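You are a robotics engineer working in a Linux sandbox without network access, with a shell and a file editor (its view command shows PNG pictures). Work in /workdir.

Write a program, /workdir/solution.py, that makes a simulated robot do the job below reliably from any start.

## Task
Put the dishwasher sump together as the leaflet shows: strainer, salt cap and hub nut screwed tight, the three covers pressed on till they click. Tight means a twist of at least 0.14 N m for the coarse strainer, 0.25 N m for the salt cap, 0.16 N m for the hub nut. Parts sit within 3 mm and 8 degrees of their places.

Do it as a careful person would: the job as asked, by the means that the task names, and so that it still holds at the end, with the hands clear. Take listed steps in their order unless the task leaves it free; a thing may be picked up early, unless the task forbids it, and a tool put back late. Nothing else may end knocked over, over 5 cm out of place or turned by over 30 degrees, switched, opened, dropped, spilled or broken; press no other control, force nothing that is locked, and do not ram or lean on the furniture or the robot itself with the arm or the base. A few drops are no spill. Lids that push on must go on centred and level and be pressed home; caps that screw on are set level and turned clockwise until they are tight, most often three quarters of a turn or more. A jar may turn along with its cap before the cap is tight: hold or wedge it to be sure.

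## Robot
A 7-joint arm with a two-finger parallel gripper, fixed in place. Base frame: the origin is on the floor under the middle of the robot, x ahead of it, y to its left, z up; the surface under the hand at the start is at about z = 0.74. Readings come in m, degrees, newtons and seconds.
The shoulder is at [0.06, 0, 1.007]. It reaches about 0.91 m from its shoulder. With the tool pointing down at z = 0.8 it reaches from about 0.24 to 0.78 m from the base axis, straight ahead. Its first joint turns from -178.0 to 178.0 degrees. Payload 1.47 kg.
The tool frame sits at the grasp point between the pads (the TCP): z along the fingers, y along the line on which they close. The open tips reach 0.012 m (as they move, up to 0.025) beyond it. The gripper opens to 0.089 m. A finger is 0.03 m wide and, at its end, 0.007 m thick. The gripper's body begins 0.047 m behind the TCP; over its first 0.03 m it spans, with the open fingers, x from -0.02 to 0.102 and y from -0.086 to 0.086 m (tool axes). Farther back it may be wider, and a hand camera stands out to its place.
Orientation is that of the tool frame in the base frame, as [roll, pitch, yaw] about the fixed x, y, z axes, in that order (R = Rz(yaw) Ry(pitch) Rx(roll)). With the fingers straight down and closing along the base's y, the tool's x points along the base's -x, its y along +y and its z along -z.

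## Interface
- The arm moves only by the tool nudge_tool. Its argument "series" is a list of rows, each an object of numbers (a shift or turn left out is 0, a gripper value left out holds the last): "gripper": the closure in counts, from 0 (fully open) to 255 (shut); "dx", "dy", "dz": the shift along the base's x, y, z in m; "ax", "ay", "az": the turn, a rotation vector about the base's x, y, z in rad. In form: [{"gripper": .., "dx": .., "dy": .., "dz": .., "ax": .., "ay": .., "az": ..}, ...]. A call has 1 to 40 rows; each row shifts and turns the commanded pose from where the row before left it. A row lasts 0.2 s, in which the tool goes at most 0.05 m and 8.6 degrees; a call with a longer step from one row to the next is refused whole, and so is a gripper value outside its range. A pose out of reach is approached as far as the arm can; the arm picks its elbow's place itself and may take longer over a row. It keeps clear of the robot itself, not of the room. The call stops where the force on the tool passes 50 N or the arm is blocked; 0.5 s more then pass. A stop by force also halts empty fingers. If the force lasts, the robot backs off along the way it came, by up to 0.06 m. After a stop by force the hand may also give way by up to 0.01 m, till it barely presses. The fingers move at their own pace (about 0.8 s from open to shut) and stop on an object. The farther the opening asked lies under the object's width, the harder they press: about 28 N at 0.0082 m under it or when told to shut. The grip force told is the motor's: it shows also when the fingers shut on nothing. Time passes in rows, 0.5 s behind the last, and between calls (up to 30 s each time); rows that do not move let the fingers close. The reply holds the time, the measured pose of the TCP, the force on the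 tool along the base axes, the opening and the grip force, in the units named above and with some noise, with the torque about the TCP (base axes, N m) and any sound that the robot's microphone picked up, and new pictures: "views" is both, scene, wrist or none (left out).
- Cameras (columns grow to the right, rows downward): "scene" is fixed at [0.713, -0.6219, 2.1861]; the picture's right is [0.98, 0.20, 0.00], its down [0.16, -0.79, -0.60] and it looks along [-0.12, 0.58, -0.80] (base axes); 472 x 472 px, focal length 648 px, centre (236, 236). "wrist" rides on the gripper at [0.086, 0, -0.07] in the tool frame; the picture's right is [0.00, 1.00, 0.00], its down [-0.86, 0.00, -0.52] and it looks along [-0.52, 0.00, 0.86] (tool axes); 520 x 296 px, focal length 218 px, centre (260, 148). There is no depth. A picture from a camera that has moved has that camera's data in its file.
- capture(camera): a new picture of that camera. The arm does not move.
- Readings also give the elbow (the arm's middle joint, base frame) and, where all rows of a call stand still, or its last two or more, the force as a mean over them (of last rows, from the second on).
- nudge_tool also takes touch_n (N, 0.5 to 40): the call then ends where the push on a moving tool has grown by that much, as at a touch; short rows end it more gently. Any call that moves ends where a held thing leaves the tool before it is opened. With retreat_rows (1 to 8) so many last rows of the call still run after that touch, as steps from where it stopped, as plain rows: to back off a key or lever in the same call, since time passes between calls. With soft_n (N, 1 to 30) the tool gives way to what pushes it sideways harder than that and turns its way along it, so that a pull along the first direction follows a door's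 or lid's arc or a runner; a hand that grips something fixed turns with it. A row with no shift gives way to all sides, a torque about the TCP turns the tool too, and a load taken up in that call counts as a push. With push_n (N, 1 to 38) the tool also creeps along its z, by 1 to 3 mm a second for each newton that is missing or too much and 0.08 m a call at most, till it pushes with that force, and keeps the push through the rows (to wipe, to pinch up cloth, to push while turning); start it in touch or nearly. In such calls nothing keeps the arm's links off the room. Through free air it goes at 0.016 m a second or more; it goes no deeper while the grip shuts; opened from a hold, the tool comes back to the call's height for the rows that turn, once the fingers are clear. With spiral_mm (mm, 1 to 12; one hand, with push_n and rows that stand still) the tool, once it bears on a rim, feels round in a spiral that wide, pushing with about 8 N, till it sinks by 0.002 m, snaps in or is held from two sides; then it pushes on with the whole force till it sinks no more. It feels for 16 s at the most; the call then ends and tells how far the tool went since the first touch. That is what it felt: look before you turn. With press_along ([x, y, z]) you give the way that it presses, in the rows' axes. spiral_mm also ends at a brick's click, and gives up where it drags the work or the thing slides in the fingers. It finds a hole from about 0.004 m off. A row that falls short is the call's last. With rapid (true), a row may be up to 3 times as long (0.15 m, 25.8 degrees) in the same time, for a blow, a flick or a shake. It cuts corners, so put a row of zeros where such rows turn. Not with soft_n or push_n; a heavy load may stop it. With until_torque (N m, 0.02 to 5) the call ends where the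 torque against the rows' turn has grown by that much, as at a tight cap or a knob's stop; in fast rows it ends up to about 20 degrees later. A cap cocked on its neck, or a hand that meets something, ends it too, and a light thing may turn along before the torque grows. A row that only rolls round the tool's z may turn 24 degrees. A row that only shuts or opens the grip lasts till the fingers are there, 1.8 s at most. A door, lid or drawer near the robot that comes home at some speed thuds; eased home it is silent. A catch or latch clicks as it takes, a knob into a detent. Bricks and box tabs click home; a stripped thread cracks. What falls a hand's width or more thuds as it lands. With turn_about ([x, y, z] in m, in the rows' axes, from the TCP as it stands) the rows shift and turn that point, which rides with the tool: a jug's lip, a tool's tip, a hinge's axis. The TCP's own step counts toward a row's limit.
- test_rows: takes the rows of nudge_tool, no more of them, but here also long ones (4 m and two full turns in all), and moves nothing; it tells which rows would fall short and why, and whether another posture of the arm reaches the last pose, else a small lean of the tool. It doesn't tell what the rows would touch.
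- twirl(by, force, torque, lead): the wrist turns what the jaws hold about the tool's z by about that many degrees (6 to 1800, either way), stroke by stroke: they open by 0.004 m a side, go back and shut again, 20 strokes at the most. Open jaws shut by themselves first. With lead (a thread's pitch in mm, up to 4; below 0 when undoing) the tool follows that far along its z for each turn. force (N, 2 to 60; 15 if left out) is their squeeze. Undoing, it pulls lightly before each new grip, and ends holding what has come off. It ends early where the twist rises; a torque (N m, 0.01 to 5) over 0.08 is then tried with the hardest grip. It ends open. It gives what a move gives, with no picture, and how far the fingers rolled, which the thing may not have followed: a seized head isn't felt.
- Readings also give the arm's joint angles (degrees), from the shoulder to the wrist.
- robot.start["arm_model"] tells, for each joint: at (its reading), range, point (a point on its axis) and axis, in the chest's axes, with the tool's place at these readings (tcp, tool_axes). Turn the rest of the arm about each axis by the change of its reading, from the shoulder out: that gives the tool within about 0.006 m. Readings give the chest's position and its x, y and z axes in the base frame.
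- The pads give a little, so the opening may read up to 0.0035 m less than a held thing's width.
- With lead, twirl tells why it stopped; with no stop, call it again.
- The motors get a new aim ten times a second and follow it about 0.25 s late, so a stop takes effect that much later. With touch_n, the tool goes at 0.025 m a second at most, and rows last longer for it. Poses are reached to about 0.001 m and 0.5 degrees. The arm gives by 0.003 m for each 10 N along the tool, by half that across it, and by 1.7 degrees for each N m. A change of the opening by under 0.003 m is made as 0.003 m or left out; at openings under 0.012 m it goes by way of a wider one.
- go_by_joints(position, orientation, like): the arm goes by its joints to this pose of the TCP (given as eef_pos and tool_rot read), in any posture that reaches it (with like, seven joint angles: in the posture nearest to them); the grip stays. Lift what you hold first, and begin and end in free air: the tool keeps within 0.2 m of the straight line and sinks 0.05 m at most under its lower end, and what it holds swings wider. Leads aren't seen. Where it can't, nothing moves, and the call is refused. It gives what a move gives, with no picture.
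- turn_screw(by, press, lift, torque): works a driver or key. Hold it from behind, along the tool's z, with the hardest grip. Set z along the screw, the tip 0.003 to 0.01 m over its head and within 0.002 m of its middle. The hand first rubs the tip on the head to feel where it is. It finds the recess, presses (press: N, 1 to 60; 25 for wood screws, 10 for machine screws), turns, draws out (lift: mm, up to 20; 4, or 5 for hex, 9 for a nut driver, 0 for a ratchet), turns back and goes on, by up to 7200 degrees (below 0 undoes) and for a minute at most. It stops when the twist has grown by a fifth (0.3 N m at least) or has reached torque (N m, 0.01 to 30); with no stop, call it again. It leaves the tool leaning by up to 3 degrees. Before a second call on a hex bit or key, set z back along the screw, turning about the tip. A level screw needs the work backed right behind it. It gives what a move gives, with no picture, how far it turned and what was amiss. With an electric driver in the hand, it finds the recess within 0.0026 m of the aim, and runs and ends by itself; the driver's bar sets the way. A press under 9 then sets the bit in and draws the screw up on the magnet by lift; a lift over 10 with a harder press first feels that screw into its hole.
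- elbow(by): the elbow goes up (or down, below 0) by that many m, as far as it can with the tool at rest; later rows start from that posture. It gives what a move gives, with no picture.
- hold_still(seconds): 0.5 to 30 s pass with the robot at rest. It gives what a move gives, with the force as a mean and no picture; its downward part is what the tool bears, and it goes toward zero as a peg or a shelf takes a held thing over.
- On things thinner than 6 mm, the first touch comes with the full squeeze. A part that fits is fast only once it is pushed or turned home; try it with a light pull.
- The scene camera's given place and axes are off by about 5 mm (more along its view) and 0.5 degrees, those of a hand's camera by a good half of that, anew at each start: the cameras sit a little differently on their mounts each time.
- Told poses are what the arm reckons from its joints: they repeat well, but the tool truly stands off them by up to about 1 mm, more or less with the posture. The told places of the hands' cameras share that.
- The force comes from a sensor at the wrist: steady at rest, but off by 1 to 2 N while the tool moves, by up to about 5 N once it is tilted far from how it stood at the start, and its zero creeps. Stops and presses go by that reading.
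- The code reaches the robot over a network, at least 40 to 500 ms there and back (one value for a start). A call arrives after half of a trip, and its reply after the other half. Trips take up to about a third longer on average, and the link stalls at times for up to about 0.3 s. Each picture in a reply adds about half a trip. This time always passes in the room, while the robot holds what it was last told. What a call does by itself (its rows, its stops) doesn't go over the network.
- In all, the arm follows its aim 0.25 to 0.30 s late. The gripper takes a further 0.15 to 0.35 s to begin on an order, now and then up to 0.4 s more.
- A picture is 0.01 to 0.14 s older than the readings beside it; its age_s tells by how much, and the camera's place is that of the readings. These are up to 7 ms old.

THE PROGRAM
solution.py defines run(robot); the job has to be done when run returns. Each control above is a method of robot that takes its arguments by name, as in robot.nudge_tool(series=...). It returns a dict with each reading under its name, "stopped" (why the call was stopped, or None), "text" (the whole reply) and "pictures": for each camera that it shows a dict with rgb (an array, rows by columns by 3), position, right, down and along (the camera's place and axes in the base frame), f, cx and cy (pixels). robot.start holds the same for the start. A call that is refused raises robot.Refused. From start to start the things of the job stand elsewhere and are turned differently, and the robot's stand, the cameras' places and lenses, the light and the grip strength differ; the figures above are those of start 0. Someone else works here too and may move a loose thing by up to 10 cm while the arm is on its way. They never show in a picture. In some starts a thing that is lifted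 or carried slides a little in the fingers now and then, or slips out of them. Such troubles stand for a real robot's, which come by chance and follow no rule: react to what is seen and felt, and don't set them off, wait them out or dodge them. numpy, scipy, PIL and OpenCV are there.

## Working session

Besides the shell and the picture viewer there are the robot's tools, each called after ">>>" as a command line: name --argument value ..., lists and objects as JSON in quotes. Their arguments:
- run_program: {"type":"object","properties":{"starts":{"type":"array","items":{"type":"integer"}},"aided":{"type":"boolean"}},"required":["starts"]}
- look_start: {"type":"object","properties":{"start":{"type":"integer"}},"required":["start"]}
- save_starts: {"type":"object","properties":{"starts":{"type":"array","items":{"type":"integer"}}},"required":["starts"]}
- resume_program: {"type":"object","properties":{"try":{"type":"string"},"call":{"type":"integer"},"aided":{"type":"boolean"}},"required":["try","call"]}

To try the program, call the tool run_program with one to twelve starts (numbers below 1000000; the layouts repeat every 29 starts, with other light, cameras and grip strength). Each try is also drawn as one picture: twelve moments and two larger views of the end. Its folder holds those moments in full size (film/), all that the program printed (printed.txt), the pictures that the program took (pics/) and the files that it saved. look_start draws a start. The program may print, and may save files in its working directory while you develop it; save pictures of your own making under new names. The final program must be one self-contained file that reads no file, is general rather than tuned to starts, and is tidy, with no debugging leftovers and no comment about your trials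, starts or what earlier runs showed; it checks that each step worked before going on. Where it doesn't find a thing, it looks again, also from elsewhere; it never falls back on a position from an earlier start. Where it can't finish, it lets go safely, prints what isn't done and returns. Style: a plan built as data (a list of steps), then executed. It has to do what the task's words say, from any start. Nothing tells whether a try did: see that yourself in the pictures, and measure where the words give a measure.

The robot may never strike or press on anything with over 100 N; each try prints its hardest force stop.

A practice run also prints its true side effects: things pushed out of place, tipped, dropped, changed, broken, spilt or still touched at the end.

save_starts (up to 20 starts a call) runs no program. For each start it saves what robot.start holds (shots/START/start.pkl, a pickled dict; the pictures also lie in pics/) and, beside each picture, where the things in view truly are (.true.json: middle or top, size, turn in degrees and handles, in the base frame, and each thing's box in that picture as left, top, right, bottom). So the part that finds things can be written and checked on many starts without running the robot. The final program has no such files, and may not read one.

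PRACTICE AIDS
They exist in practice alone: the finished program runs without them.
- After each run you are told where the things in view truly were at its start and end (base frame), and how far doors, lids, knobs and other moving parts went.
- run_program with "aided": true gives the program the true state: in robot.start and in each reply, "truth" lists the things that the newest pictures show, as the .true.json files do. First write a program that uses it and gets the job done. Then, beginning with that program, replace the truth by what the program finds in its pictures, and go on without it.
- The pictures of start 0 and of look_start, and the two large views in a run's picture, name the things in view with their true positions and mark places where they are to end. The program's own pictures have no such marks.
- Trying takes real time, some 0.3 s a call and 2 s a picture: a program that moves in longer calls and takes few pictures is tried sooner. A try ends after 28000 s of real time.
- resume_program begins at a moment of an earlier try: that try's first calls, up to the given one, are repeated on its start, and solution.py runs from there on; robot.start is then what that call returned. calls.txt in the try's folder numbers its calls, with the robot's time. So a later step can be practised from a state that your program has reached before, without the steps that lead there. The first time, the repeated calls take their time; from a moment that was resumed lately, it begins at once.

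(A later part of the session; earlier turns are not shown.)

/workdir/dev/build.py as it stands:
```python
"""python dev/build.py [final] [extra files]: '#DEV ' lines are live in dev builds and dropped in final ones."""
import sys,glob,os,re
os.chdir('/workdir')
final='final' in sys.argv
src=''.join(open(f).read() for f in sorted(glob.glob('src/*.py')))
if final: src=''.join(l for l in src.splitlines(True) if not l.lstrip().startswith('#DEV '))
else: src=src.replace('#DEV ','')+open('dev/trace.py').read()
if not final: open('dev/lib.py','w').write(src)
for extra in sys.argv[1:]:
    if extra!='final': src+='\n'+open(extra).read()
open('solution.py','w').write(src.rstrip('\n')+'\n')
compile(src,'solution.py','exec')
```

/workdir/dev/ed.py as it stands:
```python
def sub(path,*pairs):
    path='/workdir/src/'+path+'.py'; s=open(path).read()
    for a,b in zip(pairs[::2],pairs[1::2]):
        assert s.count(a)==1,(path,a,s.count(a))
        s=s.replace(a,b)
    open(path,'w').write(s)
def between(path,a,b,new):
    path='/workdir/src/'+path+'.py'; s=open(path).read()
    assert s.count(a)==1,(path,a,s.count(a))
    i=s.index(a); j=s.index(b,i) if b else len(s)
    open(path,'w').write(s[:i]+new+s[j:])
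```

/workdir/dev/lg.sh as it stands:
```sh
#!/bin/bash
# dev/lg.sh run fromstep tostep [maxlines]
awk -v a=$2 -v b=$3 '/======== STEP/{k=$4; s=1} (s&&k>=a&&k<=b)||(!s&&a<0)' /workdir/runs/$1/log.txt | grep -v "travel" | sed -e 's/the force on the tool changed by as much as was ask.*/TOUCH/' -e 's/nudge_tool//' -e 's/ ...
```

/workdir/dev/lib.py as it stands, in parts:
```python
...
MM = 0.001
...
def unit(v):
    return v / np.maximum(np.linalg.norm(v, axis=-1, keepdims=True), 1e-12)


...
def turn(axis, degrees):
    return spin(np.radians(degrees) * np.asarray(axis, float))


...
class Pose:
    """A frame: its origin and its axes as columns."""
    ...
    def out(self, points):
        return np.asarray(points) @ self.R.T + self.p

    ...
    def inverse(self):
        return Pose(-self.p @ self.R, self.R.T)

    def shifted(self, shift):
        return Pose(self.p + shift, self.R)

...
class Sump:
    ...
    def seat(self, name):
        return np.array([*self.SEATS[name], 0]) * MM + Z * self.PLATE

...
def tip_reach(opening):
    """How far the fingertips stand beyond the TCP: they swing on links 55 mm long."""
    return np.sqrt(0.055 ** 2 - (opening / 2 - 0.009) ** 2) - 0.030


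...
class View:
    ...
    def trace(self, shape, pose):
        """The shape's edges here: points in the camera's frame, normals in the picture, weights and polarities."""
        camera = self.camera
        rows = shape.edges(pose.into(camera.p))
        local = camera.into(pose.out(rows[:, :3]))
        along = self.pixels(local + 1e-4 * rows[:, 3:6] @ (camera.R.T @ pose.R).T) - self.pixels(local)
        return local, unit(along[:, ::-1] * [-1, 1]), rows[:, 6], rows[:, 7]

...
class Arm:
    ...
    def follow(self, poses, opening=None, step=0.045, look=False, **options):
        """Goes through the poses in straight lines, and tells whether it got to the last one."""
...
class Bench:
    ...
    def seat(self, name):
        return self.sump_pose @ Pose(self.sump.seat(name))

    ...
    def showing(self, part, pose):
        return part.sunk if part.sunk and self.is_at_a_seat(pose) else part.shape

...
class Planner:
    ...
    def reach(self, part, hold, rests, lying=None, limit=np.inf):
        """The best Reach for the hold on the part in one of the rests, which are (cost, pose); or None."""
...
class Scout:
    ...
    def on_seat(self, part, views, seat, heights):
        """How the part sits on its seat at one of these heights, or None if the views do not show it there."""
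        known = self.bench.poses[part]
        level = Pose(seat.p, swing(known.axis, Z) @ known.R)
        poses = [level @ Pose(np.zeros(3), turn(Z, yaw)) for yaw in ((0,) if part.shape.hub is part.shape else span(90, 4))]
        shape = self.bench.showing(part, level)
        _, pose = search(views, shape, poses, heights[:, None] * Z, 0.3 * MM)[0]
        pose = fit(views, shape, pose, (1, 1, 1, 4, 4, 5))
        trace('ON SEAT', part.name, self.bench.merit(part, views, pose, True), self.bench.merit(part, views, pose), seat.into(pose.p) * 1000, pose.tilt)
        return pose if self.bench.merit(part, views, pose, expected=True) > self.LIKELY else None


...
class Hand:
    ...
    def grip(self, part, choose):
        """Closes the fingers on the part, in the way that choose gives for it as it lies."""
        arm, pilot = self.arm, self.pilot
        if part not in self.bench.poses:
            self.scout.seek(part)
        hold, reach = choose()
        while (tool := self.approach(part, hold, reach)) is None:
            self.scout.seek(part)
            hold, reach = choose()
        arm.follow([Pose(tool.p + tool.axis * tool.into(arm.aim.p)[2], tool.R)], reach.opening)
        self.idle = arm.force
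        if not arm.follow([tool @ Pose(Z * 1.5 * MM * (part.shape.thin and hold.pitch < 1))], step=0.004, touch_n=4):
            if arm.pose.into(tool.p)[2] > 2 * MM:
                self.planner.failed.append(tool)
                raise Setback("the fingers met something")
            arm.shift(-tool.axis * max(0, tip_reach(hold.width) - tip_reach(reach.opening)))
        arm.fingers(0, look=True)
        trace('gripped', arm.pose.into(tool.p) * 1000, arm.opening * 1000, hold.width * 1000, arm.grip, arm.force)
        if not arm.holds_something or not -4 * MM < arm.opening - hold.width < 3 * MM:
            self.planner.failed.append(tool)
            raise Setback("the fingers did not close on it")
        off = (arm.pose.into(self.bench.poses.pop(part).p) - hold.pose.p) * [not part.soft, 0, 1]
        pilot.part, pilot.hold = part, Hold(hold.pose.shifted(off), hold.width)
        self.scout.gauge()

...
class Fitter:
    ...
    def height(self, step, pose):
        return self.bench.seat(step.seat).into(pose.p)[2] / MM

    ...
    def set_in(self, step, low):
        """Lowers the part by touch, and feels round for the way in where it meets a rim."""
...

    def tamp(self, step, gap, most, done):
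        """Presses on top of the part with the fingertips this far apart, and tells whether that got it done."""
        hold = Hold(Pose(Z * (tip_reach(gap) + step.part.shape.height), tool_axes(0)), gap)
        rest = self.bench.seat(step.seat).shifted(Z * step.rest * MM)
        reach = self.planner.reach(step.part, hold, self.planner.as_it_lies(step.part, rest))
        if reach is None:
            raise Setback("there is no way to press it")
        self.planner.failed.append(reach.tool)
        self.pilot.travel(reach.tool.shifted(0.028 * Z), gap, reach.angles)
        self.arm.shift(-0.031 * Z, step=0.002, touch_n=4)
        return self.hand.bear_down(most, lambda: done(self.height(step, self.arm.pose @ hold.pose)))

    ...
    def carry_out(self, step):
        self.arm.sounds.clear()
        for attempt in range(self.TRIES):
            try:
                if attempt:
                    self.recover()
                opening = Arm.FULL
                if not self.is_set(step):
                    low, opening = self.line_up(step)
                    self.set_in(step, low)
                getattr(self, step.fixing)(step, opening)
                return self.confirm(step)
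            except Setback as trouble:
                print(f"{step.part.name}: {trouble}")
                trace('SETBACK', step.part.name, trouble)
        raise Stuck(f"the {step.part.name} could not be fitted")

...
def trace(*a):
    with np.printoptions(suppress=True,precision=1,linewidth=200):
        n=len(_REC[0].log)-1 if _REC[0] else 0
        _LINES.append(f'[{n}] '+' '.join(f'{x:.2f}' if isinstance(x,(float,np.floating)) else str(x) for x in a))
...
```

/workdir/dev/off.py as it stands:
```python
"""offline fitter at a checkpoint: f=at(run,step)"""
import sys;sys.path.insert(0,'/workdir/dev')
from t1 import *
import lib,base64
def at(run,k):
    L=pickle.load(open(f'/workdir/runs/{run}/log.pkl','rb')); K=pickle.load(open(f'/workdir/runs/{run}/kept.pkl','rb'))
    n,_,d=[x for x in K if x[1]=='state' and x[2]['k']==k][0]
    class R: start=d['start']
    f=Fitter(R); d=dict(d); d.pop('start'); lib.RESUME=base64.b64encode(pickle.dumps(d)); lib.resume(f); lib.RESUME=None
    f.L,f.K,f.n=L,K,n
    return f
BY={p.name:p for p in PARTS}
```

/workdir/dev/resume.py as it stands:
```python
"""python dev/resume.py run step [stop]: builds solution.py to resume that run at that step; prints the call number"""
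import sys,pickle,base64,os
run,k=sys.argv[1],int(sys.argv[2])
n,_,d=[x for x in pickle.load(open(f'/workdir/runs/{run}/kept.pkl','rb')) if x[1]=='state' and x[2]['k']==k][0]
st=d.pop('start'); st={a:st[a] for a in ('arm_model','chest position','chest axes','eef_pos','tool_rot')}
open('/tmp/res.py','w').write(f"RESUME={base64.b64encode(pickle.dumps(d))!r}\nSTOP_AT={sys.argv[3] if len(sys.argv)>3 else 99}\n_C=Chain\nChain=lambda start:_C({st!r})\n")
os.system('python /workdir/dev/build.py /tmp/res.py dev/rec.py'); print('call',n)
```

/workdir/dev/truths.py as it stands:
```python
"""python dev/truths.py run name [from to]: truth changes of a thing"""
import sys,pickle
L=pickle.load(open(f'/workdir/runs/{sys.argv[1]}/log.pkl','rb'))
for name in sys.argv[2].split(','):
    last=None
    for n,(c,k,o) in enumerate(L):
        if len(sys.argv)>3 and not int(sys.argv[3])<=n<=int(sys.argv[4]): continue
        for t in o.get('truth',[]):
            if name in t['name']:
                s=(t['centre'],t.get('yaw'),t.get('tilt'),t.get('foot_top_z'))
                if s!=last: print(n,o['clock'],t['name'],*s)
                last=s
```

View /workdir/v/a.png

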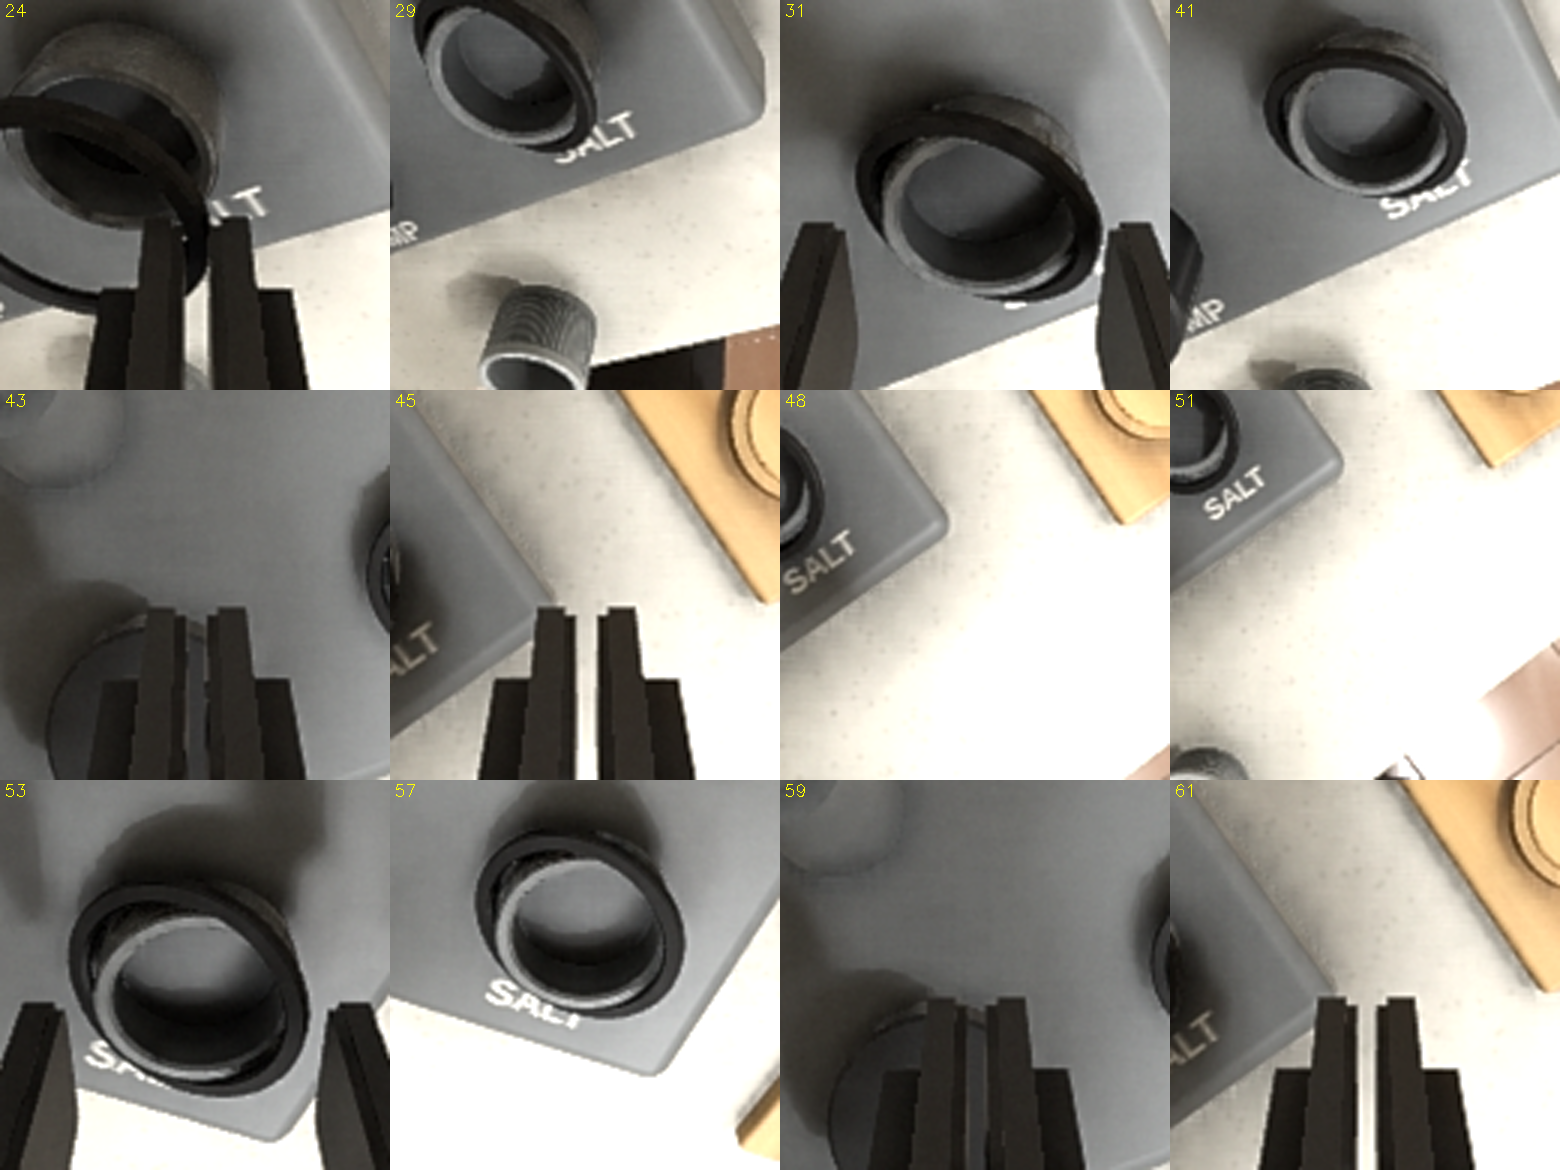

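```bash
cd /workdir && cat > /tmp/e.py <<'EOF'
import sys;sys.path.insert(0,'/workdir/dev')
from ed import *
sub('k_job','''    def tamp(self, step, gap, most, done):''','''    def slip_on(self, step, low):
        """Hooks the ring's far side over the neck, draws it snug against that, and brings the near side down."""
        load, hold = self.pilot.load, self.pilot.hold
        level = Pose(self.bench.seat(step.seat).p + Z * low * MM, load.R)
        near = unit((self.arm.pose.out(Z * tip_reach(hold.width)) - load.p) * [1, 1, 0])
        R = turn(np.cross(near, Z), 15)
        tipped = Pose(level.p + 0.022 * (near - R @ near), R @ level.R)
        path = [tipped.shifted((out * near + up * Z) * MM) for out, up in ((-6, 14), (-6, 3), (2, 3))] + [level.shifted(2.5 * MM * near)]
        self.arm.follow([pose @ hold.pose.inverse() for pose in path], step=0.002, touch_n=8)
        #DEV trace('slipped on', self.height(step, self.pilot.load), self.arm.force, self.arm.opening * 1000)

    def tamp(self, step, gap, most, done):''',
'''                    self.set_in(step, low)
''','''                    (self.slip_on if step.part.soft else self.set_in)(step, low)
''')
sub('j_scout','''        shape = self.bench.showing(part, level)
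''','''        poses += [Pose(seat.p, turn(Z, yaw) @ turn(X, tilt)) for tilt in (12, 23) * part.soft for yaw in range(0, 360, 20)]
        shape = self.bench.showing(part, level)
''')
EOF
python /tmp/e.py; python dev/resume.py 027_start30 6 7
```

```text
call 133
```

>>> resume_program --try "027_start30" --call 133 --aided true

```text
start 30: the program ran to its end; ended at 426 s after 61 calls; force stops 0; side effects: none; picture: runs/030_start30/film.png
truly, at the start (base frame, m): dishwasher sump middle [0.614, 0.269, 0.811], turned -47.0 degrees; valve ball middle [0.46, 0.552, 0.762], turned -20.0 degrees; pump impeller middle [0.396, 0.259, 0.758], turned 139.0 degrees; mesh filter middle [0.468, 0.14, 0.759], turned -3.0 degrees; salt cap seal middle [0.713, 0.014, 0.763], turned -48.0 degrees; bearing ring middle [0.768, -0.047, 0.763], turned -48.0 degrees; spray arm middle [0.838, -0.129, 0.761], turned 59.0 degrees; thrust washer middle [0.839, 0.016, 0.762], turned -48.0 degrees; valve cap middle [0.325, 0.501, 0.766], turned -45.0 degrees; pump cover middle [0.378, 0.448, 0.767], turned -45.0 degrees; coarse strainer middle [0.477, 0.438, 0.78], turned -138.0 degrees; float dome middle [0.235, 0.513, 0.76], turned -145.0 degrees; salt cap middle [0.908, 0.067, 0.763], turned 69.0 degrees; hub nut middle [0.857, 0.189, 0.762], turned -137.0 degrees
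truly, at the end (base frame, m): dishwasher sump middle [0.615, 0.269, 0.811], turned -47.0 degrees; mesh filter middle [0.468, 0.14, 0.759], turned -3.0 degrees; flood float middle [0.727, 0.237, 0.789], turned 1.0 degrees; salt cap seal middle [0.646, 0.163, 0.78], turned -22.0 degrees; bearing ring middle [0.768, -0.046, 0.763], turned -48.0 degrees; spray arm middle [0.838, -0.128, 0.761], turned 59.0 degrees; thrust washer middle [0.839, 0.017, 0.762], turned -48.0 degrees; pump cover middle [0.572, 0.23, 0.794], turned -69.0 degrees; coarse strainer middle [0.477, 0.438, 0.78], turned -138.0 degrees; float dome middle [0.727, 0.237, 0.798], turned 166.0 degrees; salt cap middle [0.908, 0.067, 0.763], turned 69.0 degrees; hub nut middle [0.858, 0.19, 0.762], turned -137.0 degrees; spray arm board middle [0.834, 0.023, 0.752], turned -48.0 degrees; sump leaflet middle [0.807, 0.465, 0.873], turned -39.0 degrees; sump parts board middle [0.381, 0.445, 0.748], turned -45.0 degrees
salt cap seal: it did not come up
salt cap seal: the fingers did not close on it
```

```bash
cd /workdir && dev/lg.sh 030_start30 6 6 30 | cut -c1-150 | tail -n +7; python dev/truths.py 030_start30 "salt cap seal" 17 40 2>&1| head -18
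```

```text
[14] close look salt cap seal 0.72 [0.8 -0.2 0.] 18.00 18.00
[17] gripped [0.3 0.9 0.9] 8.80 9.50 27.70 [-0.4 0.8 0.2]
[17] gauge salt cap seal 0.61 [0.1 -0.1 0.2] [1.1 1.1 -0.] 
[18] {'touch_n': 10} -> [709. 3.2 804.2] F [-0.2, 0.4, -0.4] Tz 0.00 w 0.00 22.50 [] row 5: the held thing left the tool; the commanded pose is 
[18] lifted False [0.2 -0.3 0.1]
[18] SETBACK salt cap seal it did not come up
[25] board 0.50 0.60 [1. 0.4 -0.] 0.49
[25] seen salt cap seal 0.78 [718. 23.5 760.6] 18.00
[25] plan salt cap seal pitch 18.00 [0. -22.3 30.1] 2.50 1.85 23.50
[27] close look salt cap seal 0.72 [0.2 -0.6 0.] 18.00 18.00
[30] gripped [0.2 -0.2 0.1] 0.00 9.50 23.30 [-0.3 0.8 -0.2]
[30] SETBACK salt cap seal the fingers did not close on it
[33] plan salt cap seal pitch 18.00 [0. -22.3 29.1] 0 4.93 23.50
[36] close look salt cap seal 0.39 [-2.1 2.8 -4.8] 10.45 18.00
[41] board 0.50 0.61 [1. 0.5 -0.] 0.51
[41] seen salt cap seal 0.66 [720.6 24.9 760.6] 18.00
[41] plan salt cap seal pitch 18.00 [0. -22.3 29.1] 0 5.41 23.50
[43] close look salt cap seal 0.69 [0.8 -0.7 -0.] 18.00 18.00
[46] gripped [-0.5 0.1 -0.5] 9.90 9.50 27.90 [-0.2 0.6 -0.5]
[46] gauge salt cap seal 0.61 [-0.7 0.1 -0.5] [3.3 -0.3 0.] 
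[47] lifted True [0.3 -0.3 -0.3]
[50] gauge salt cap seal 0.65 [0.5 -0.2 0.5] [4.1 -0.3 0.] 0.55 [1.8 -0.1 -0.7] [0. 3.9 -0.9] 
[50] sump now 0.55 [-0.8 1.3 0.] 0.11
[52] slipped on 18.52 [-0.5 0.9 -0.7] 9.90
17 336.6 salt cap seal [0.715, 0.025, 0.763] -46.0 14 [0.751, 0.775]
18 338.2 salt cap seal [0.721, 0.024, 0.762] -69.0 18 [0.749, 0.776]
30 363.3 salt cap seal [0.721, 0.023, 0.766] -71.0 1 [0.763, 0.768]
31 365.1 salt cap seal [0.724, 0.026, 0.766] -71.0 0 [0.764, 0.768]
32 366.6 salt cap seal [0.724, 0.026, 0.762] -71.0 18 [0.749, 0.775]
```

```bash
cd /workdir && cat > /tmp/e.py <<'EOF'
import sys;sys.path.insert(0,'/workdir/dev')
from ed import *
sub('k_job','''        if not arm.follow([tool @ Pose(Z * 1.5 * MM * (part.shape.thin and hold.pitch < 1))], step=0.004, touch_n=4):''',
'''        beyond = 3 * MM if part.soft else 1.5 * MM * (part.shape.thin and hold.pitch < 1)
        if not arm.follow([tool @ Pose(Z * beyond)], step=0.004, touch_n=4):''')
EOF
python /tmp/e.py; python dev/resume.py 027_start30 6 7
```

```text
call 133
```

>>> resume_program --try "027_start30" --call 133 --aided true

```text
start 30: the program ran to its end; ended at 384 s after 40 calls; force stops 0; side effects: none; picture: runs/031_start30/film.png
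truly, at the start (base frame, m): dishwasher sump middle [0.614, 0.269, 0.811], turned -47.0 degrees; valve ball middle [0.46, 0.552, 0.762], turned -20.0 degrees; pump impeller middle [0.396, 0.259, 0.758], turned 139.0 degrees; mesh filter middle [0.468, 0.14, 0.759], turned -3.0 degrees; salt cap seal middle [0.713, 0.014, 0.763], turned -48.0 degrees; bearing ring middle [0.768, -0.047, 0.763], turned -48.0 degrees; spray arm middle [0.838, -0.129, 0.761], turned 59.0 degrees; thrust washer middle [0.839, 0.016, 0.762], turned -48.0 degrees; valve cap middle [0.325, 0.501, 0.766], turned -45.0 degrees; pump cover middle [0.378, 0.448, 0.767], turned -45.0 degrees; coarse strainer middle [0.477, 0.438, 0.78], turned -138.0 degrees; float dome middle [0.235, 0.513, 0.76], turned -145.0 degrees; salt cap middle [0.908, 0.067, 0.763], turned 69.0 degrees; hub nut middle [0.857, 0.189, 0.762], turned -137.0 degrees
truly, at the end (base frame, m): dishwasher sump middle [0.615, 0.269, 0.811], turned -47.0 degrees; mesh filter middle [0.468, 0.14, 0.759], turned -3.0 degrees; flood float middle [0.726, 0.237, 0.789], turned 1.0 degrees; salt cap seal middle [0.646, 0.163, 0.78], turned -27.0 degrees; bearing ring middle [0.768, -0.047, 0.763], turned -48.0 degrees; spray arm middle [0.838, -0.129, 0.761], turned 59.0 degrees; thrust washer middle [0.839, 0.017, 0.762], turned -48.0 degrees; valve cap middle [0.59, 0.383, 0.792], turned -68.0 degrees; pump cover middle [0.572, 0.23, 0.794], turned -69.0 degrees; coarse strainer middle [0.477, 0.438, 0.78], turned -138.0 degrees; float dome middle [0.727, 0.237, 0.798], turned 166.0 degrees; salt cap middle [0.908, 0.067, 0.763], turned 69.0 degrees; hub nut middle [0.857, 0.189, 0.762], turned -137.0 degrees; spray arm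 board middle [0.833, 0.023, 0.752], turned -48.0 degrees; sump leaflet middle [0.807, 0.465, 0.873], turned -39.0 degrees
```

```bash
cd /workdir && dev/lg.sh 031_start30 6 6 30 | cut -c1-150 | tail -n +7; python dev/truths.py 031_start30 "salt cap seal" 4 40 2>&1| head -18
```

```text
[14] close look salt cap seal 0.70 [0.7 -0.4 -0.] 18.00 18.00
[17] gripped [-1.1 -0.2 -2.] 9.70 9.50 27.50 [-0.6 1. 2.8]
[17] gauge salt cap seal 0.63 [-0.4 0. -0.6] [2.7 0.7 -0.] 
[18] lifted True [-0. -0. 0.2]
[21] gauge salt cap seal 0.65 [0.2 0.1 0.9] [3.5 -1.2 0.] 0.52 [0.3 0. -0.6] [-0. -2.5 -0.6] 
[21] sump now 0.55 [-0.9 1.4 0.] 0.15
[23] slipped on 22.54 [-0.3 0.7 -0.4] 9.70
[29] {'touch_n': 4} -> [644.8 162.5 813.4] F [0.0, 0.4, -0.7] Tz 0.00 w 46.10 0.10 [] row 13: TOUCH
[30] push -2.10 [0.1 0.1 -0.5] []
[31] push -4.60 [0.1 0.7 -0.6] []
[32] push -6.80 [-0.1 0.4 -0.5] []
[35] sump now 0.71 [0.7 -0.4 0.] -0.06
[35] ON SEAT salt cap seal 0.61 0.59 [-1. 0.2 1.4] 9.49
[40] ON SEAT salt cap seal 0.71 0.71 [-0.5 -0. -0.5] 1.24
4 306.6 salt cap seal [0.713, 0.014, 0.763] -48.0 0 [0.761, 0.765]
5 313.2 salt cap seal [0.716, 0.027, 0.762] -46.0 18 [0.748, 0.776]
17 337.5 salt cap seal [0.716, 0.026, 0.763] -48.0 13 [0.753, 0.774]
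18 339.8 salt cap seal [0.715, 0.025, 0.778] -48.0 13 [0.768, 0.789]
19 341.4 salt cap seal [0.715, 0.026, 0.856] -48.0 13 [0.845, 0.866]
20 343.5 salt cap seal [0.647, 0.161, 0.862] -27.0 3 [0.859, 0.866]
21 345.8 salt cap seal [0.647, 0.161, 0.811] -27.0 3 [0.808, 0.814]
22 347.6 salt cap seal [0.646, 0.163, 0.801] -28.0 3 [0.797, 0.804]
23 353.7 salt cap seal [0.647, 0.16, 0.804] -28.0 2 [0.8, 0.807]
24 355.4 salt cap seal [0.646, 0.163, 0.78] -27.0 0 [0.778, 0.782]
```

```bash
cd /workdir && cat > /tmp/e.py <<'EOF'
import sys;sys.path.insert(0,'/workdir/dev')
from ed import *
sub('k_job','''turn(np.cross(near, Z), 15)''','''turn(np.cross(near, Z), 1.15 * (low - 3))''')
EOF
python /tmp/e.py; python dev/build.py dev/rec.py
cat dev/sm.py
```

```text
"""python dev/sm.py NNN: setbacks and end state of each try of a batch"""
import sys,glob,re
for d in sorted(glob.glob(f'/workdir/runs/{sys.argv[1]}_*'),key=lambda d:int(d.split('start')[-1])):
    try: T=open(d+'/log.txt').read().splitlines()
    except OSError: print(d,'no log'); continue
    s=int(d.split('start')[-1]); steps=[l for l in T if '== STEP' in l]
    print(f"== {s} (L{s%29}) steps {len(steps)}",T[-1][:60])
    ev=[]
    for l in T:
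        n=l.split(']')[0][1:]
        if 'SETBACK' in l or 'STUCK' in l: ev.append(n+':'+re.sub(r'\(.*left the tool.*','SLIP',l.split(' ',2)[2])[:60])
        elif 'SLID' in l: ev.append(n+':SLID')
        elif 'passed its limit' in l: ev.append(n+':FORCE')
        elif 'thud' in l: ev.append(n+':thud')
        elif 'Error' in l or 'REFUSED' in l: ev.append(n+':'+l[:100])
    if ev: print('   '+' | '.join(ev[:14]))
```

>>> run_program --starts '[36,37,41,47,46,51,53,30]' --aided true

```text
start 36: the program ran to its end; ended at 1895 s after 434 calls; force stops 0; side effects: none; picture: runs/032_start36/film.png
truly, at the start (base frame, m): dishwasher sump middle [0.477, 0.321, 0.811], turned -45.0 degrees; valve ball middle [0.375, 0.601, 0.75], turned 141.0 degrees; pump impeller middle [0.124, 0.634, 0.752], turned -89.0 degrees; mesh filter middle [0.288, 0.432, 0.771], turned -172.0 degrees; flood float middle [0.238, 0.677, 0.763], turned -63.0 degrees; salt cap seal middle [0.573, 0.083, 0.763], turned -46.0 degrees; bearing ring middle [0.632, 0.023, 0.763], turned -46.0 degrees; spray arm middle [0.759, -0.031, 0.756], turned -146.0 degrees; thrust washer middle [0.699, 0.09, 0.762], turned -46.0 degrees; valve cap middle [0.183, 0.572, 0.766], turned -45.0 degrees; pump cover middle [0.236, 0.519, 0.767], turned -45.0 degrees; coarse strainer middle [0.492, 0.569, 0.767], turned -55.0 degrees; float dome middle [0.275, 0.614, 0.772], turned -45.0 degrees; salt cap middle [0.513, 0.004, 0.751], turned -66.0 degrees; hub nut middle [0.626, 0.173, 0.762], turned -37.0 degrees; sump parts board middle [0.24, 0.515, 0.748], turned -45.0 degrees
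truly, at the end (base frame, m): dishwasher sump middle [0.475, 0.32, 0.811], turned -45.0 degrees; mesh filter middle [0.369, 0.355, 0.797], turned 172.0 degrees; flood float middle [0.588, 0.291, 0.789], turned -116.0 degrees; bearing ring middle [0.5, 0.345, 0.844], turned -22.0 degrees; spray arm middle [0.463, 0.321, 0.787], turned -45.0 degrees; thrust washer middle [0.697, 0.088, 0.762], turned -45.0 degrees; valve cap middle [0.447, 0.433, 0.792], turned -78.0 degrees; pump cover middle [0.434, 0.279, 0.794], turned -98.0 degrees; coarse strainer middle [0.369, 0.355, 0.807], turned -8.0 degrees; float dome middle [0.588, 0.292, 0.798], turned -83.0 degrees; salt cap middle [0.51, 0.214, 0.793], turned 152.0 degrees; hub nut middle [0.624, 0.171, 0.762], turned -37.0 degrees; spray arm board middle [0.692, 0.094, 0.752], turned -45.0 degrees; sump leaflet middle [0.687, 0.539, 0.873], turned -43.0 degrees
spray arm: the arm stopped on its way (the held thing left the tool; the commanded pose is now the measured one)
spray arm: there is no way to take it
spray arm: there is no way to take it
spray arm: there is no way to take it
spray arm: there is no way to take it
spray arm: there is no way to take it
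spray arm: there is no way to take it
spray arm: there is no way to take it
Stopped, as the spray arm could not be fitted. Not done: spray arm, thrust washer, hub nut.

start 37: the program ran to its end; ended at 642 s after 317 calls; force stops 0; side effects: none; picture: runs/032_start37/film.png
truly, at the start (base frame, m): dishwasher sump middle [0.539, 0.391, 0.811], turned -42.0 degrees; valve ball middle [0.319, 0.467, 0.762], turned 8.0 degrees; pump impeller middle [0.381, 0.33, 0.752], turned 142.0 degrees; mesh filter middle [0.298, 0.376, 0.759], turned -50.0 degrees; flood float middle [0.417, 0.722, 0.758], turned -47.0 degrees; salt cap seal middle [0.634, 0.151, 0.763], turned -50.0 degrees; bearing ring middle [0.687, 0.088, 0.763], turned -50.0 degrees; spray arm middle [0.873, 0.081, 0.759], turned -107.0 degrees; thrust washer middle [0.76, 0.149, 0.762], turned -50.0 degrees; valve cap middle [0.257, 0.646, 0.766], turned -48.0 degrees; pump cover middle [0.308, 0.59, 0.767], turned -48.0 degrees; coarse strainer middle [0.359, 0.535, 0.78], turned -153.0 degrees; float dome middle [0.095, 0.601, 0.76], turned -164.0 degrees; salt cap middle [0.472, 0.187, 0.751], turned -38.0 degrees; hub nut middle [0.73, 0.232, 0.762], turned 165.0 degrees; sump parts board middle [0.311, 0.587, 0.748], turned -48.0 degrees
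truly, at the end (base frame, m): dishwasher sump middle [0.538, 0.388, 0.811], turned -43.0 degrees; mesh filter middle [0.298, 0.376, 0.759], turned -50.0 degrees; flood float middle [0.652, 0.364, 0.789], turned 47.0 degrees; salt cap seal middle [0.576, 0.286, 0.791], turned -64.0 degrees; bearing ring middle [0.692, 0.086, 0.763], turned -50.0 degrees; spray arm middle [0.879, 0.08, 0.759], turned -110.0 degrees; thrust washer middle [0.764, 0.147, 0.762], turned -50.0 degrees; valve cap middle [0.505, 0.499, 0.792], turned -76.0 degrees; pump cover middle [0.499, 0.345, 0.794], turned -113.0 degrees; coarse strainer middle [0.359, 0.535, 0.78], turned -153.0 degrees; float dome middle [0.653, 0.364, 0.798], turned 152.0 degrees; salt cap middle [0.472, 0.187, 0.751], turned -38.0 degrees; hub nut middle [0.733, 0.23, 0.762], turned 166.0 degrees; sump parts board middle [0.311, 0.587, 0.748], turned -48.0 degrees
salt cap seal: it is not home
salt cap seal: the fingers did not close on it
salt cap seal: the fingers did not close on it
salt cap seal: it did not come up
salt cap seal: the fingers did not close on it
salt cap seal: it is not to be seen
salt cap seal: it is not to be seen
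salt cap seal: it is not to be seen
Stopped, as the salt cap seal could not be fitted. Not done: salt cap seal, mesh filter, salt cap, coarse strainer, bearing ring, spray arm, thrust washer, hub nut.

start 41: the program ran to its end; ended at 870 s after 333 calls; force stops 0; side effects: none; picture: runs/032_start41/film.png
truly, at the start (base frame, m): dishwasher sump middle [0.526, 0.358, 0.811], turned -44.0 degrees; valve ball middle [0.355, 0.508, 0.762], turned -27.0 degrees; pump impeller middle [0.238, 0.355, 0.752], turned 145.0 degrees; mesh filter middle [0.167, 0.69, 0.759], turned 106.0 degrees; flood float middle [0.144, 0.45, 0.751], turned -141.0 degrees; salt cap seal middle [0.61, 0.13, 0.763], turned -45.0 degrees; bearing ring middle [0.669, 0.072, 0.763], turned -45.0 degrees; spray arm middle [0.873, 0.067, 0.749], turned 48.0 degrees; thrust washer middle [0.736, 0.139, 0.762], turned -45.0 degrees; valve cap middle [0.219, 0.607, 0.766], turned -45.0 degrees; pump cover middle [0.272, 0.554, 0.767], turned -45.0 degrees; coarse strainer middle [0.512, 0.651, 0.768], turned 28.0 degrees; float dome middle [0.274, 0.673, 0.772], turned -9.0 degrees; salt cap middle [0.626, -0.011, 0.751], turned 139.0 degrees; hub nut middle [0.46, 0.159, 0.75], turned 179.0 degrees; sump parts board middle [0.275, 0.551, 0.748], turned -45.0 degrees
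truly, at the end (base frame, m): dishwasher sump middle [0.526, 0.357, 0.811], turned -45.0 degrees; mesh filter middle [0.419, 0.392, 0.797], turned 68.0 degrees; flood float middle [0.638, 0.33, 0.789], turned -162.0 degrees; salt cap seal middle [0.562, 0.251, 0.78], turned -15.0 degrees; bearing ring middle [0.549, 0.382, 0.866], turned 51.0 degrees; spray arm middle [0.873, 0.067, 0.749], turned 48.0 degrees; thrust washer middle [0.734, 0.149, 0.762], turned -48.0 degrees; valve cap middle [0.496, 0.47, 0.792], turned -76.0 degrees; pump cover middle [0.485, 0.316, 0.794], turned -99.0 degrees; coarse strainer middle [0.419, 0.392, 0.807], turned -96.0 degrees; float dome middle [0.639, 0.33, 0.798], turned -53.0 degrees; salt cap middle [0.562, 0.252, 0.793], turned -75.0 degrees; hub nut middle [0.46, 0.159, 0.75], turned 179.0 degrees; sump leaflet middle [0.741, 0.545, 0.873], turned -50.0 degrees; spray arm board middle [0.729, 0.155, 0.752], turned -48.0 degrees; sump parts board middle [0.275, 0.551, 0.748], turned -45.0 degrees
salt cap seal: it is not home
salt cap seal: there is no way to take it
coarse strainer: it does not go onto its seat
coarse strainer: it cannot be taken from above
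bearing ring: there is no place to put it down
bearing ring: there is no place to put it down
bearing ring: there is no place to put it down
bearing ring: there is no place to put it down
bearing ring: there is no place to put it down
bearing ring: there is no place to put it down
bearing ring: there is no place to put it down
bearing ring: there is no place to put it down
Stopped, as the bearing ring could not be fitted. Not done: bearing ring, spray arm, thrust washer, hub nut.

start 47: the program ran to its end; ended at 487 s after 207 calls; force stops 0; side effects: none; picture: runs/032_start47/film.png
truly, at the start (base frame, m): dishwasher sump middle [0.548, 0.338, 0.811], turned -45.0 degrees; valve ball middle [0.364, 0.414, 0.762], turned -11.0 degrees; pump impeller middle [0.375, 0.269, 0.752], turned 159.0 degrees; mesh filter middle [0.288, 0.693, 0.765], turned 104.0 degrees; flood float middle [0.13, 0.51, 0.758], turned -130.0 degrees; salt cap seal middle [0.63, 0.093, 0.763], turned -45.0 degrees; bearing ring middle [0.689, 0.034, 0.763], turned -45.0 degrees; spray arm middle [0.799, 0.003, 0.761], turned 47.0 degrees; thrust washer middle [0.756, 0.101, 0.762], turned -45.0 degrees; valve cap middle [0.265, 0.584, 0.766], turned -46.0 degrees; pump cover middle [0.317, 0.53, 0.767], turned -46.0 degrees; coarse strainer middle [0.353, 0.211, 0.763], turned -168.0 degrees; float dome middle [0.165, 0.446, 0.76], turned -146.0 degrees; salt cap middle [0.479, 0.142, 0.751], turned 22.0 degrees; hub nut middle [0.823, 0.203, 0.762], turned -28.0 degrees; spray arm board middle [0.75, 0.107, 0.752], turned -45.0 degrees
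truly, at the end (base frame, m): dishwasher sump middle [0.548, 0.338, 0.811], turned -45.0 degrees; mesh filter middle [0.288, 0.693, 0.765], turned 104.0 degrees; flood float middle [0.661, 0.31, 0.789], turned -139.0 degrees; salt cap seal middle [0.63, 0.104, 0.763], turned -48.0 degrees; bearing ring middle [0.687, 0.041, 0.763], turned -47.0 degrees; spray arm middle [0.796, 0.008, 0.761], turned 45.0 degrees; thrust washer middle [0.756, 0.107, 0.762], turned -47.0 degrees; pump cover middle [0.507, 0.297, 0.794], turned -98.0 degrees; coarse strainer middle [0.353, 0.211, 0.763], turned -168.0 degrees; float dome middle [0.661, 0.31, 0.798], turned 169.0 degrees; salt cap middle [0.479, 0.142, 0.751], turned 22.0 degrees; hub nut middle [0.826, 0.207, 0.762], turned -29.0 degrees; spray arm board middle [0.75, 0.113, 0.752], turned -47.0 degrees
salt cap seal: the fingers met something
salt cap seal: the fingers met something
salt cap seal: the fingers met something
salt cap seal: the fingers met something
salt cap seal: the fingers met something
salt cap seal: the fingers met something
salt cap seal: the fingers met something
salt cap seal: the fingers met something
Stopped, as the salt cap seal could not be fitted. Not done: salt cap seal, mesh filter, salt cap, coarse strainer, bearing ring, spray arm, thrust washer, hub nut.

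start 46: the program ran to its end; ended at 977 s after 330 calls; force stops 0; side effects: none; picture: runs/032_start46/film.png
truly, at the start (base frame, m): dishwasher sump middle [0.545, 0.26, 0.811], turned -45.0 degrees; valve ball middle [0.168, 0.349, 0.75], turned 19.0 degrees; pump impeller middle [0.296, 0.585, 0.764], turned 37.0 degrees; mesh filter middle [0.293, 0.283, 0.771], turned -152.0 degrees; flood float middle [0.444, 0.126, 0.751], turned 157.0 degrees; salt cap seal middle [0.639, 0.017, 0.763], turned -45.0 degrees; bearing ring middle [0.698, -0.042, 0.763], turned -45.0 degrees; spray arm middle [0.914, 0.02, 0.761], turned 122.0 degrees; thrust washer middle [0.765, 0.025, 0.762], turned -45.0 degrees; valve cap middle [0.254, 0.501, 0.766], turned -45.0 degrees; pump cover middle [0.307, 0.448, 0.767], turned -45.0 degrees; coarse strainer middle [0.183, 0.551, 0.768], turned -108.0 degrees; float dome middle [0.235, 0.328, 0.772], turned 42.0 degrees; salt cap middle [0.59, -0.064, 0.751], turned -50.0 degrees; hub nut middle [0.831, -0.122, 0.75], turned 19.0 degrees
truly, at the end (base frame, m): dishwasher sump middle [0.545, 0.259, 0.811], turned -45.0 degrees; mesh filter middle [0.44, 0.296, 0.797], turned -169.0 degrees; flood float middle [0.658, 0.23, 0.789], turned 165.0 degrees; salt cap seal middle [0.581, 0.153, 0.78], turned -34.0 degrees; spray arm middle [0.57, 0.284, 0.856], turned 140.0 degrees; valve cap middle [0.518, 0.373, 0.792], turned -75.0 degrees; pump cover middle [0.504, 0.219, 0.794], turned -105.0 degrees; coarse strainer middle [0.439, 0.295, 0.807], turned -145.0 degrees; float dome middle [0.658, 0.23, 0.798], turned -36.0 degrees; salt cap middle [0.58, 0.153, 0.793], turned 178.0 degrees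; hub nut middle [0.57, 0.284, 0.879], turned 59.0 degrees; sump leaflet middle [0.741, 0.451, 0.873], turned -40.0 degrees; sump parts board middle [0.31, 0.445, 0.748], turned -45.0 degrees; spray arm board middle [0.76, 0.027, 0.752], turned -44.0 degrees

start 51: the program ran to its end; ended at 1167 s after 376 calls; force stops 0; side effects: none; picture: runs/032_start51/film.png
truly, at the start (base frame, m): dishwasher sump middle [0.519, 0.422, 0.811], turned -48.0 degrees; valve ball middle [0.38, 0.535, 0.75], turned 33.0 degrees; pump impeller middle [0.297, 0.414, 0.752], turned -164.0 degrees; mesh filter middle [0.239, 0.787, 0.765], turned 72.0 degrees; flood float middle [0.175, 0.545, 0.763], turned 38.0 degrees; salt cap seal middle [0.603, 0.194, 0.763], turned -46.0 degrees; bearing ring middle [0.661, 0.134, 0.763], turned -46.0 degrees; spray arm middle [0.882, 0.119, 0.749], turned -118.0 degrees; thrust washer middle [0.729, 0.2, 0.762], turned -46.0 degrees; valve cap middle [0.219, 0.678, 0.766], turned -45.0 degrees; pump cover middle [0.272, 0.625, 0.767], turned -45.0 degrees; coarse strainer middle [0.375, 0.635, 0.78], turned -125.0 degrees; float dome middle [0.053, 0.627, 0.76], turned 83.0 degrees; salt cap middle [0.457, 0.235, 0.751], turned -149.0 degrees; hub nut middle [0.818, 0.332, 0.756], turned 165.0 degrees
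truly, at the end (base frame, m): dishwasher sump middle [0.519, 0.418, 0.811], turned -48.0 degrees; mesh filter middle [0.414, 0.459, 0.797], turned 35.0 degrees; flood float middle [0.63, 0.385, 0.789], turned -5.0 degrees; salt cap seal middle [0.55, 0.311, 0.78], turned 14.0 degrees; spray arm middle [0.544, 0.442, 0.856], turned -48.0 degrees; valve cap middle [0.495, 0.533, 0.792], turned -70.0 degrees; pump cover middle [0.476, 0.379, 0.794], turned -102.0 degrees; coarse strainer middle [0.414, 0.459, 0.807], turned -135.0 degrees; float dome middle [0.63, 0.385, 0.798], turned 24.0 degrees; salt cap middle [0.549, 0.311, 0.793], turned 81.0 degrees; hub nut middle [0.544, 0.442, 0.879], turned -170.0 degrees; sump leaflet middle [0.692, 0.626, 0.873], turned -48.0 degrees; spray arm board middle [0.725, 0.209, 0.752], turned -47.0 degrees; sump parts board middle [0.275, 0.622, 0.748], turned -45.0 degrees
salt cap seal: it is not home
mesh filter: the arm stopped on its way (stopped in row 5: the held thing left the tool; the commanded pose is now the measured one)

start 53: the program ran to its end; ended at 939 s after 391 calls; force stops 0; side effects: none; picture: runs/032_start53/film.png
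truly, at the start (base frame, m): dishwasher sump middle [0.516, 0.298, 0.811], turned -50.0 degrees; valve ball middle [0.307, 0.653, 0.762], turned -69.0 degrees; pump impeller middle [0.416, 0.536, 0.764], turned -162.0 degrees; mesh filter middle [0.406, 0.153, 0.759], turned -147.0 degrees; flood float middle [0.189, 0.31, 0.751], turned -54.0 degrees; salt cap seal middle [0.626, 0.059, 0.763], turned -47.0 degrees; bearing ring middle [0.682, -0.002, 0.763], turned -47.0 degrees; spray arm middle [0.892, -0.013, 0.757], turned 87.0 degrees; thrust washer middle [0.752, 0.062, 0.762], turned -47.0 degrees; valve cap middle [0.222, 0.549, 0.766], turned -44.0 degrees; pump cover middle [0.276, 0.497, 0.767], turned -44.0 degrees; coarse strainer middle [0.127, 0.548, 0.768], turned -129.0 degrees; float dome middle [0.317, 0.424, 0.772], turned 53.0 degrees; salt cap middle [0.794, 0.175, 0.763], turned 79.0 degrees; hub nut middle [0.642, -0.095, 0.75], turned 132.0 degrees; sump parts board middle [0.279, 0.494, 0.748], turned -44.0 degrees
truly, at the end (base frame, m): dishwasher sump middle [0.516, 0.298, 0.811], turned -51.0 degrees; mesh filter middle [0.414, 0.343, 0.797], turned -129.0 degrees; flood float middle [0.626, 0.259, 0.789], turned -99.0 degrees; bearing ring middle [0.543, 0.32, 0.844], turned -28.0 degrees; spray arm middle [0.894, -0.012, 0.757], turned 85.0 degrees; thrust washer middle [0.756, 0.064, 0.762], turned -48.0 degrees; valve cap middle [0.499, 0.413, 0.792], turned -79.0 degrees; pump cover middle [0.471, 0.261, 0.794], turned -101.0 degrees; coarse strainer middle [0.414, 0.343, 0.807], turned -164.0 degrees; float dome middle [0.626, 0.259, 0.798], turned 17.0 degrees; salt cap middle [0.541, 0.189, 0.793], turned -59.0 degrees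; hub nut middle [0.642, -0.095, 0.75], turned 132.0 degrees; spray arm board middle [0.751, 0.07, 0.752], turned -48.0 degrees
spray arm: there is no way to take it
spray arm: there is no way to take it
spray arm: there is no way to take it
spray arm: there is no way to take it
spray arm: there is no way to take it
spray arm: there is no way to take it
spray arm: there is no way to take it
spray arm: the fingers met something
Stopped, as the spray arm could not be fitted. Not done: spray arm, thrust washer, hub nut.

start 30: the program ran to its end; ended at 1484 s after 410 calls; force stops 1, the hardest at 50 N; side effects: none; picture: runs/032_start30/film.png
truly, at the start (base frame, m): dishwasher sump middle [0.614, 0.269, 0.811], turned -47.0 degrees; valve ball middle [0.46, 0.552, 0.762], turned -20.0 degrees; pump impeller middle [0.396, 0.259, 0.758], turned 139.0 degrees; mesh filter middle [0.468, 0.14, 0.759], turned -3.0 degrees; salt cap seal middle [0.713, 0.014, 0.763], turned -48.0 degrees; bearing ring middle [0.768, -0.047, 0.763], turned -48.0 degrees; spray arm middle [0.838, -0.129, 0.761], turned 59.0 degrees; thrust washer middle [0.839, 0.016, 0.762], turned -48.0 degrees; valve cap middle [0.325, 0.501, 0.766], turned -45.0 degrees; pump cover middle [0.378, 0.448, 0.767], turned -45.0 degrees; coarse strainer middle [0.477, 0.438, 0.78], turned -138.0 degrees; float dome middle [0.235, 0.513, 0.76], turned -145.0 degrees; salt cap middle [0.908, 0.067, 0.763], turned 69.0 degrees; hub nut middle [0.857, 0.189, 0.762], turned -137.0 degrees
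truly, at the end (base frame, m): dishwasher sump middle [0.614, 0.268, 0.811], turned -47.0 degrees; mesh filter middle [0.51, 0.308, 0.797], turned 10.0 degrees; flood float middle [0.726, 0.236, 0.789], turned -7.0 degrees; salt cap seal middle [0.645, 0.16, 0.78], turned -53.0 degrees; spray arm middle [0.639, 0.292, 0.856], turned -47.0 degrees; thrust washer middle [0.845, -0.01, 0.753], turned -87.0 degrees; pump cover middle [0.572, 0.229, 0.794], turned -69.0 degrees; float dome middle [0.726, 0.236, 0.798], turned 166.0 degrees; salt cap middle [0.645, 0.161, 0.793], turned -121.0 degrees; hub nut middle [0.858, 0.19, 0.762], turned -137.0 degrees; spray arm board middle [0.834, 0.023, 0.752], turned -48.0 degrees
thrust washer: the fingers did not close on it
thrust washer: the fingers did not close on it
thrust washer: there is no way to take it
thrust washer: there is no way to take it
thrust washer: there is no way to take it
thrust washer: there is no way to take it
thrust washer: there is no way to take it
thrust washer: there is no way to take it
Stopped, as the thrust washer could not be fitted. Not done: thrust washer, hub nut.
```

```bash
cd /workdir && python dev/sm.py 032 | cut -c1-330; echo; dev/lg.sh 032_start47 6 6 16 | cut -c1-150;  python dev/truths.py 032_start47 "salt cap seal" 2>&1| head -8
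```

```text
== 30 (L1) steps 13 [409] wall 1769.04 cpu 602.22 pics 138
   136:FORCE | 262:[262]    REFUSED go_by_joints it found no way there; nothing moved | 276:thrust washer the fingers did not close on it | 292:thrust washer the fingers did not close on it | 312:thrust washer there is no way to take it | 331:thrust washer there is no way to take it | 350:thrust washer there is no way to take it
== 36 (L7) steps 12 [434] wall 3775.11 cpu 2404.00 pics 151
   295:spray arm the arm stopped on its way SLIP | 318:spray arm there is no way to take it | 337:spray arm there is no way to take it | 356:spray arm there is no way to take it | 375:spray arm there is no way to take it | 394:spray arm there is no way to take it | 413:spray arm there is no way to take it | 432:spray arm there i
== 37 (L8) steps 7 [317] wall 661.98 cpu 74.09 pics 103
   124:SLID | 205:salt cap seal it is not home | 214:salt cap seal the fingers did not close on it | 222:salt cap seal the fingers did not close on it | 233:salt cap seal it did not come up | 241:salt cap seal the fingers did not close on it | 269:salt cap seal it is not to be seen | 292:salt cap seal it is not to be seen | 315:
== 41 (L12) steps 11 [333] wall 911.88 cpu 90.70 pics 96
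   184:salt cap seal it is not home | 203:salt cap seal there is no way to take it | 278:coarse strainer it does not go onto its seat | 289:coarse strainer it cannot be taken from above | 323:SLID | 323:bearing ring there is no place to put it down | 324:bearing ring there is no place to put it down | 325:bearing ring there is n
== 46 (L17) steps 14 [330] wall 1088.95 cpu 66.46 pics 87
   100:SLID
== 47 (L18) steps 7 [207] wall 466.42 cpu 45.13 pics 56
   149:salt cap seal the fingers met something | 157:salt cap seal the fingers met something | 165:salt cap seal the fingers met something | 173:salt cap seal the fingers met something | 181:salt cap seal the fingers met something | 189:salt cap seal the fingers met something | 197:salt cap seal the fingers met something | 205:s
== 51 (L22) steps 14 [376] wall 1222.13 cpu 80.61 pics 109
   102:SLID | 188:salt cap seal it is not home | 235:thud | 235:mesh filter the arm stopped on its way SLIP
== 53 (L24) steps 12 [391] wall 929.17 cpu 126.30 pics 137
   268:spray arm there is no way to take it | 287:spray arm there is no way to take it | 306:spray arm there is no way to take it | 325:spray arm there is no way to take it | 344:spray arm there is no way to take it | 363:spray arm there is no way to take it | 382:spray arm there is no way to take it | 389:spray arm the fingers 

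[133] ======== STEP 6 salt cap seal clock 311.60
[133] plan salt cap seal pitch 45.00 [0. -11.2 45.6] 0.00 0.69 24.00
[136] close look salt cap seal 0.67 [-1.7 1.2 0.1] 0.00 0.00
[145] board 0.22 0.50 [-24. 29.3 -0.] 0.57
[145] seen salt cap seal 0.81 [629.1 102.2 760.9] 0.00
[145] plan salt cap seal pitch 0.00 [0. 23.3 25.6] 0 1.44 16.50
[147] close look salt cap seal 0.70 [-0.1 -1. 0.1] 0.00 0.00
[149] {'touch_n': 4} -> [652.3 104.3 788.9] F [-0.5, -0.1, 1.2] Tz -0.02 w 15.90 0.10 [] row 10: TOUCH
[149] SETBACK salt cap seal the fingers met something
[152] plan salt cap seal pitch 0.00 [0. -23.3 25.6] 0 1.52 23.50
[155] close look salt cap seal 0.70 [0.5 0.7 0.] 0.00 0.00
[157] {'touch_n': 4} -> [623.6 79.9 788.9] F [-0.3, -0.3, 0.9] Tz -0.02 w 23.60 0.10 [] row 10: TOUCH
[157] SETBACK salt cap seal the fingers met something
[160] plan salt cap seal pitch 0.00 [0. 23.3 25.6] 0 3.96 23.50
[163] close look salt cap seal 0.72 [-0.2 0.2 -0.] 0.00 0.00
[165] {'touch_n': 4} -> [651. 111. 788.9] F [-0.6, -0.3, 1.0] Tz -0.02 w 23.60 0.60 [] row 10: TOUCH
0 0.0 salt cap seal [0.63, 0.093, 0.763] -45.0 0 [0.761, 0.765]
137 319.9 salt cap seal [0.63, 0.098, 0.763] -46.0 0 [0.761, 0.765]
138 326.7 salt cap seal [0.63, 0.104, 0.763] -48.0 0 [0.761, 0.765]
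```

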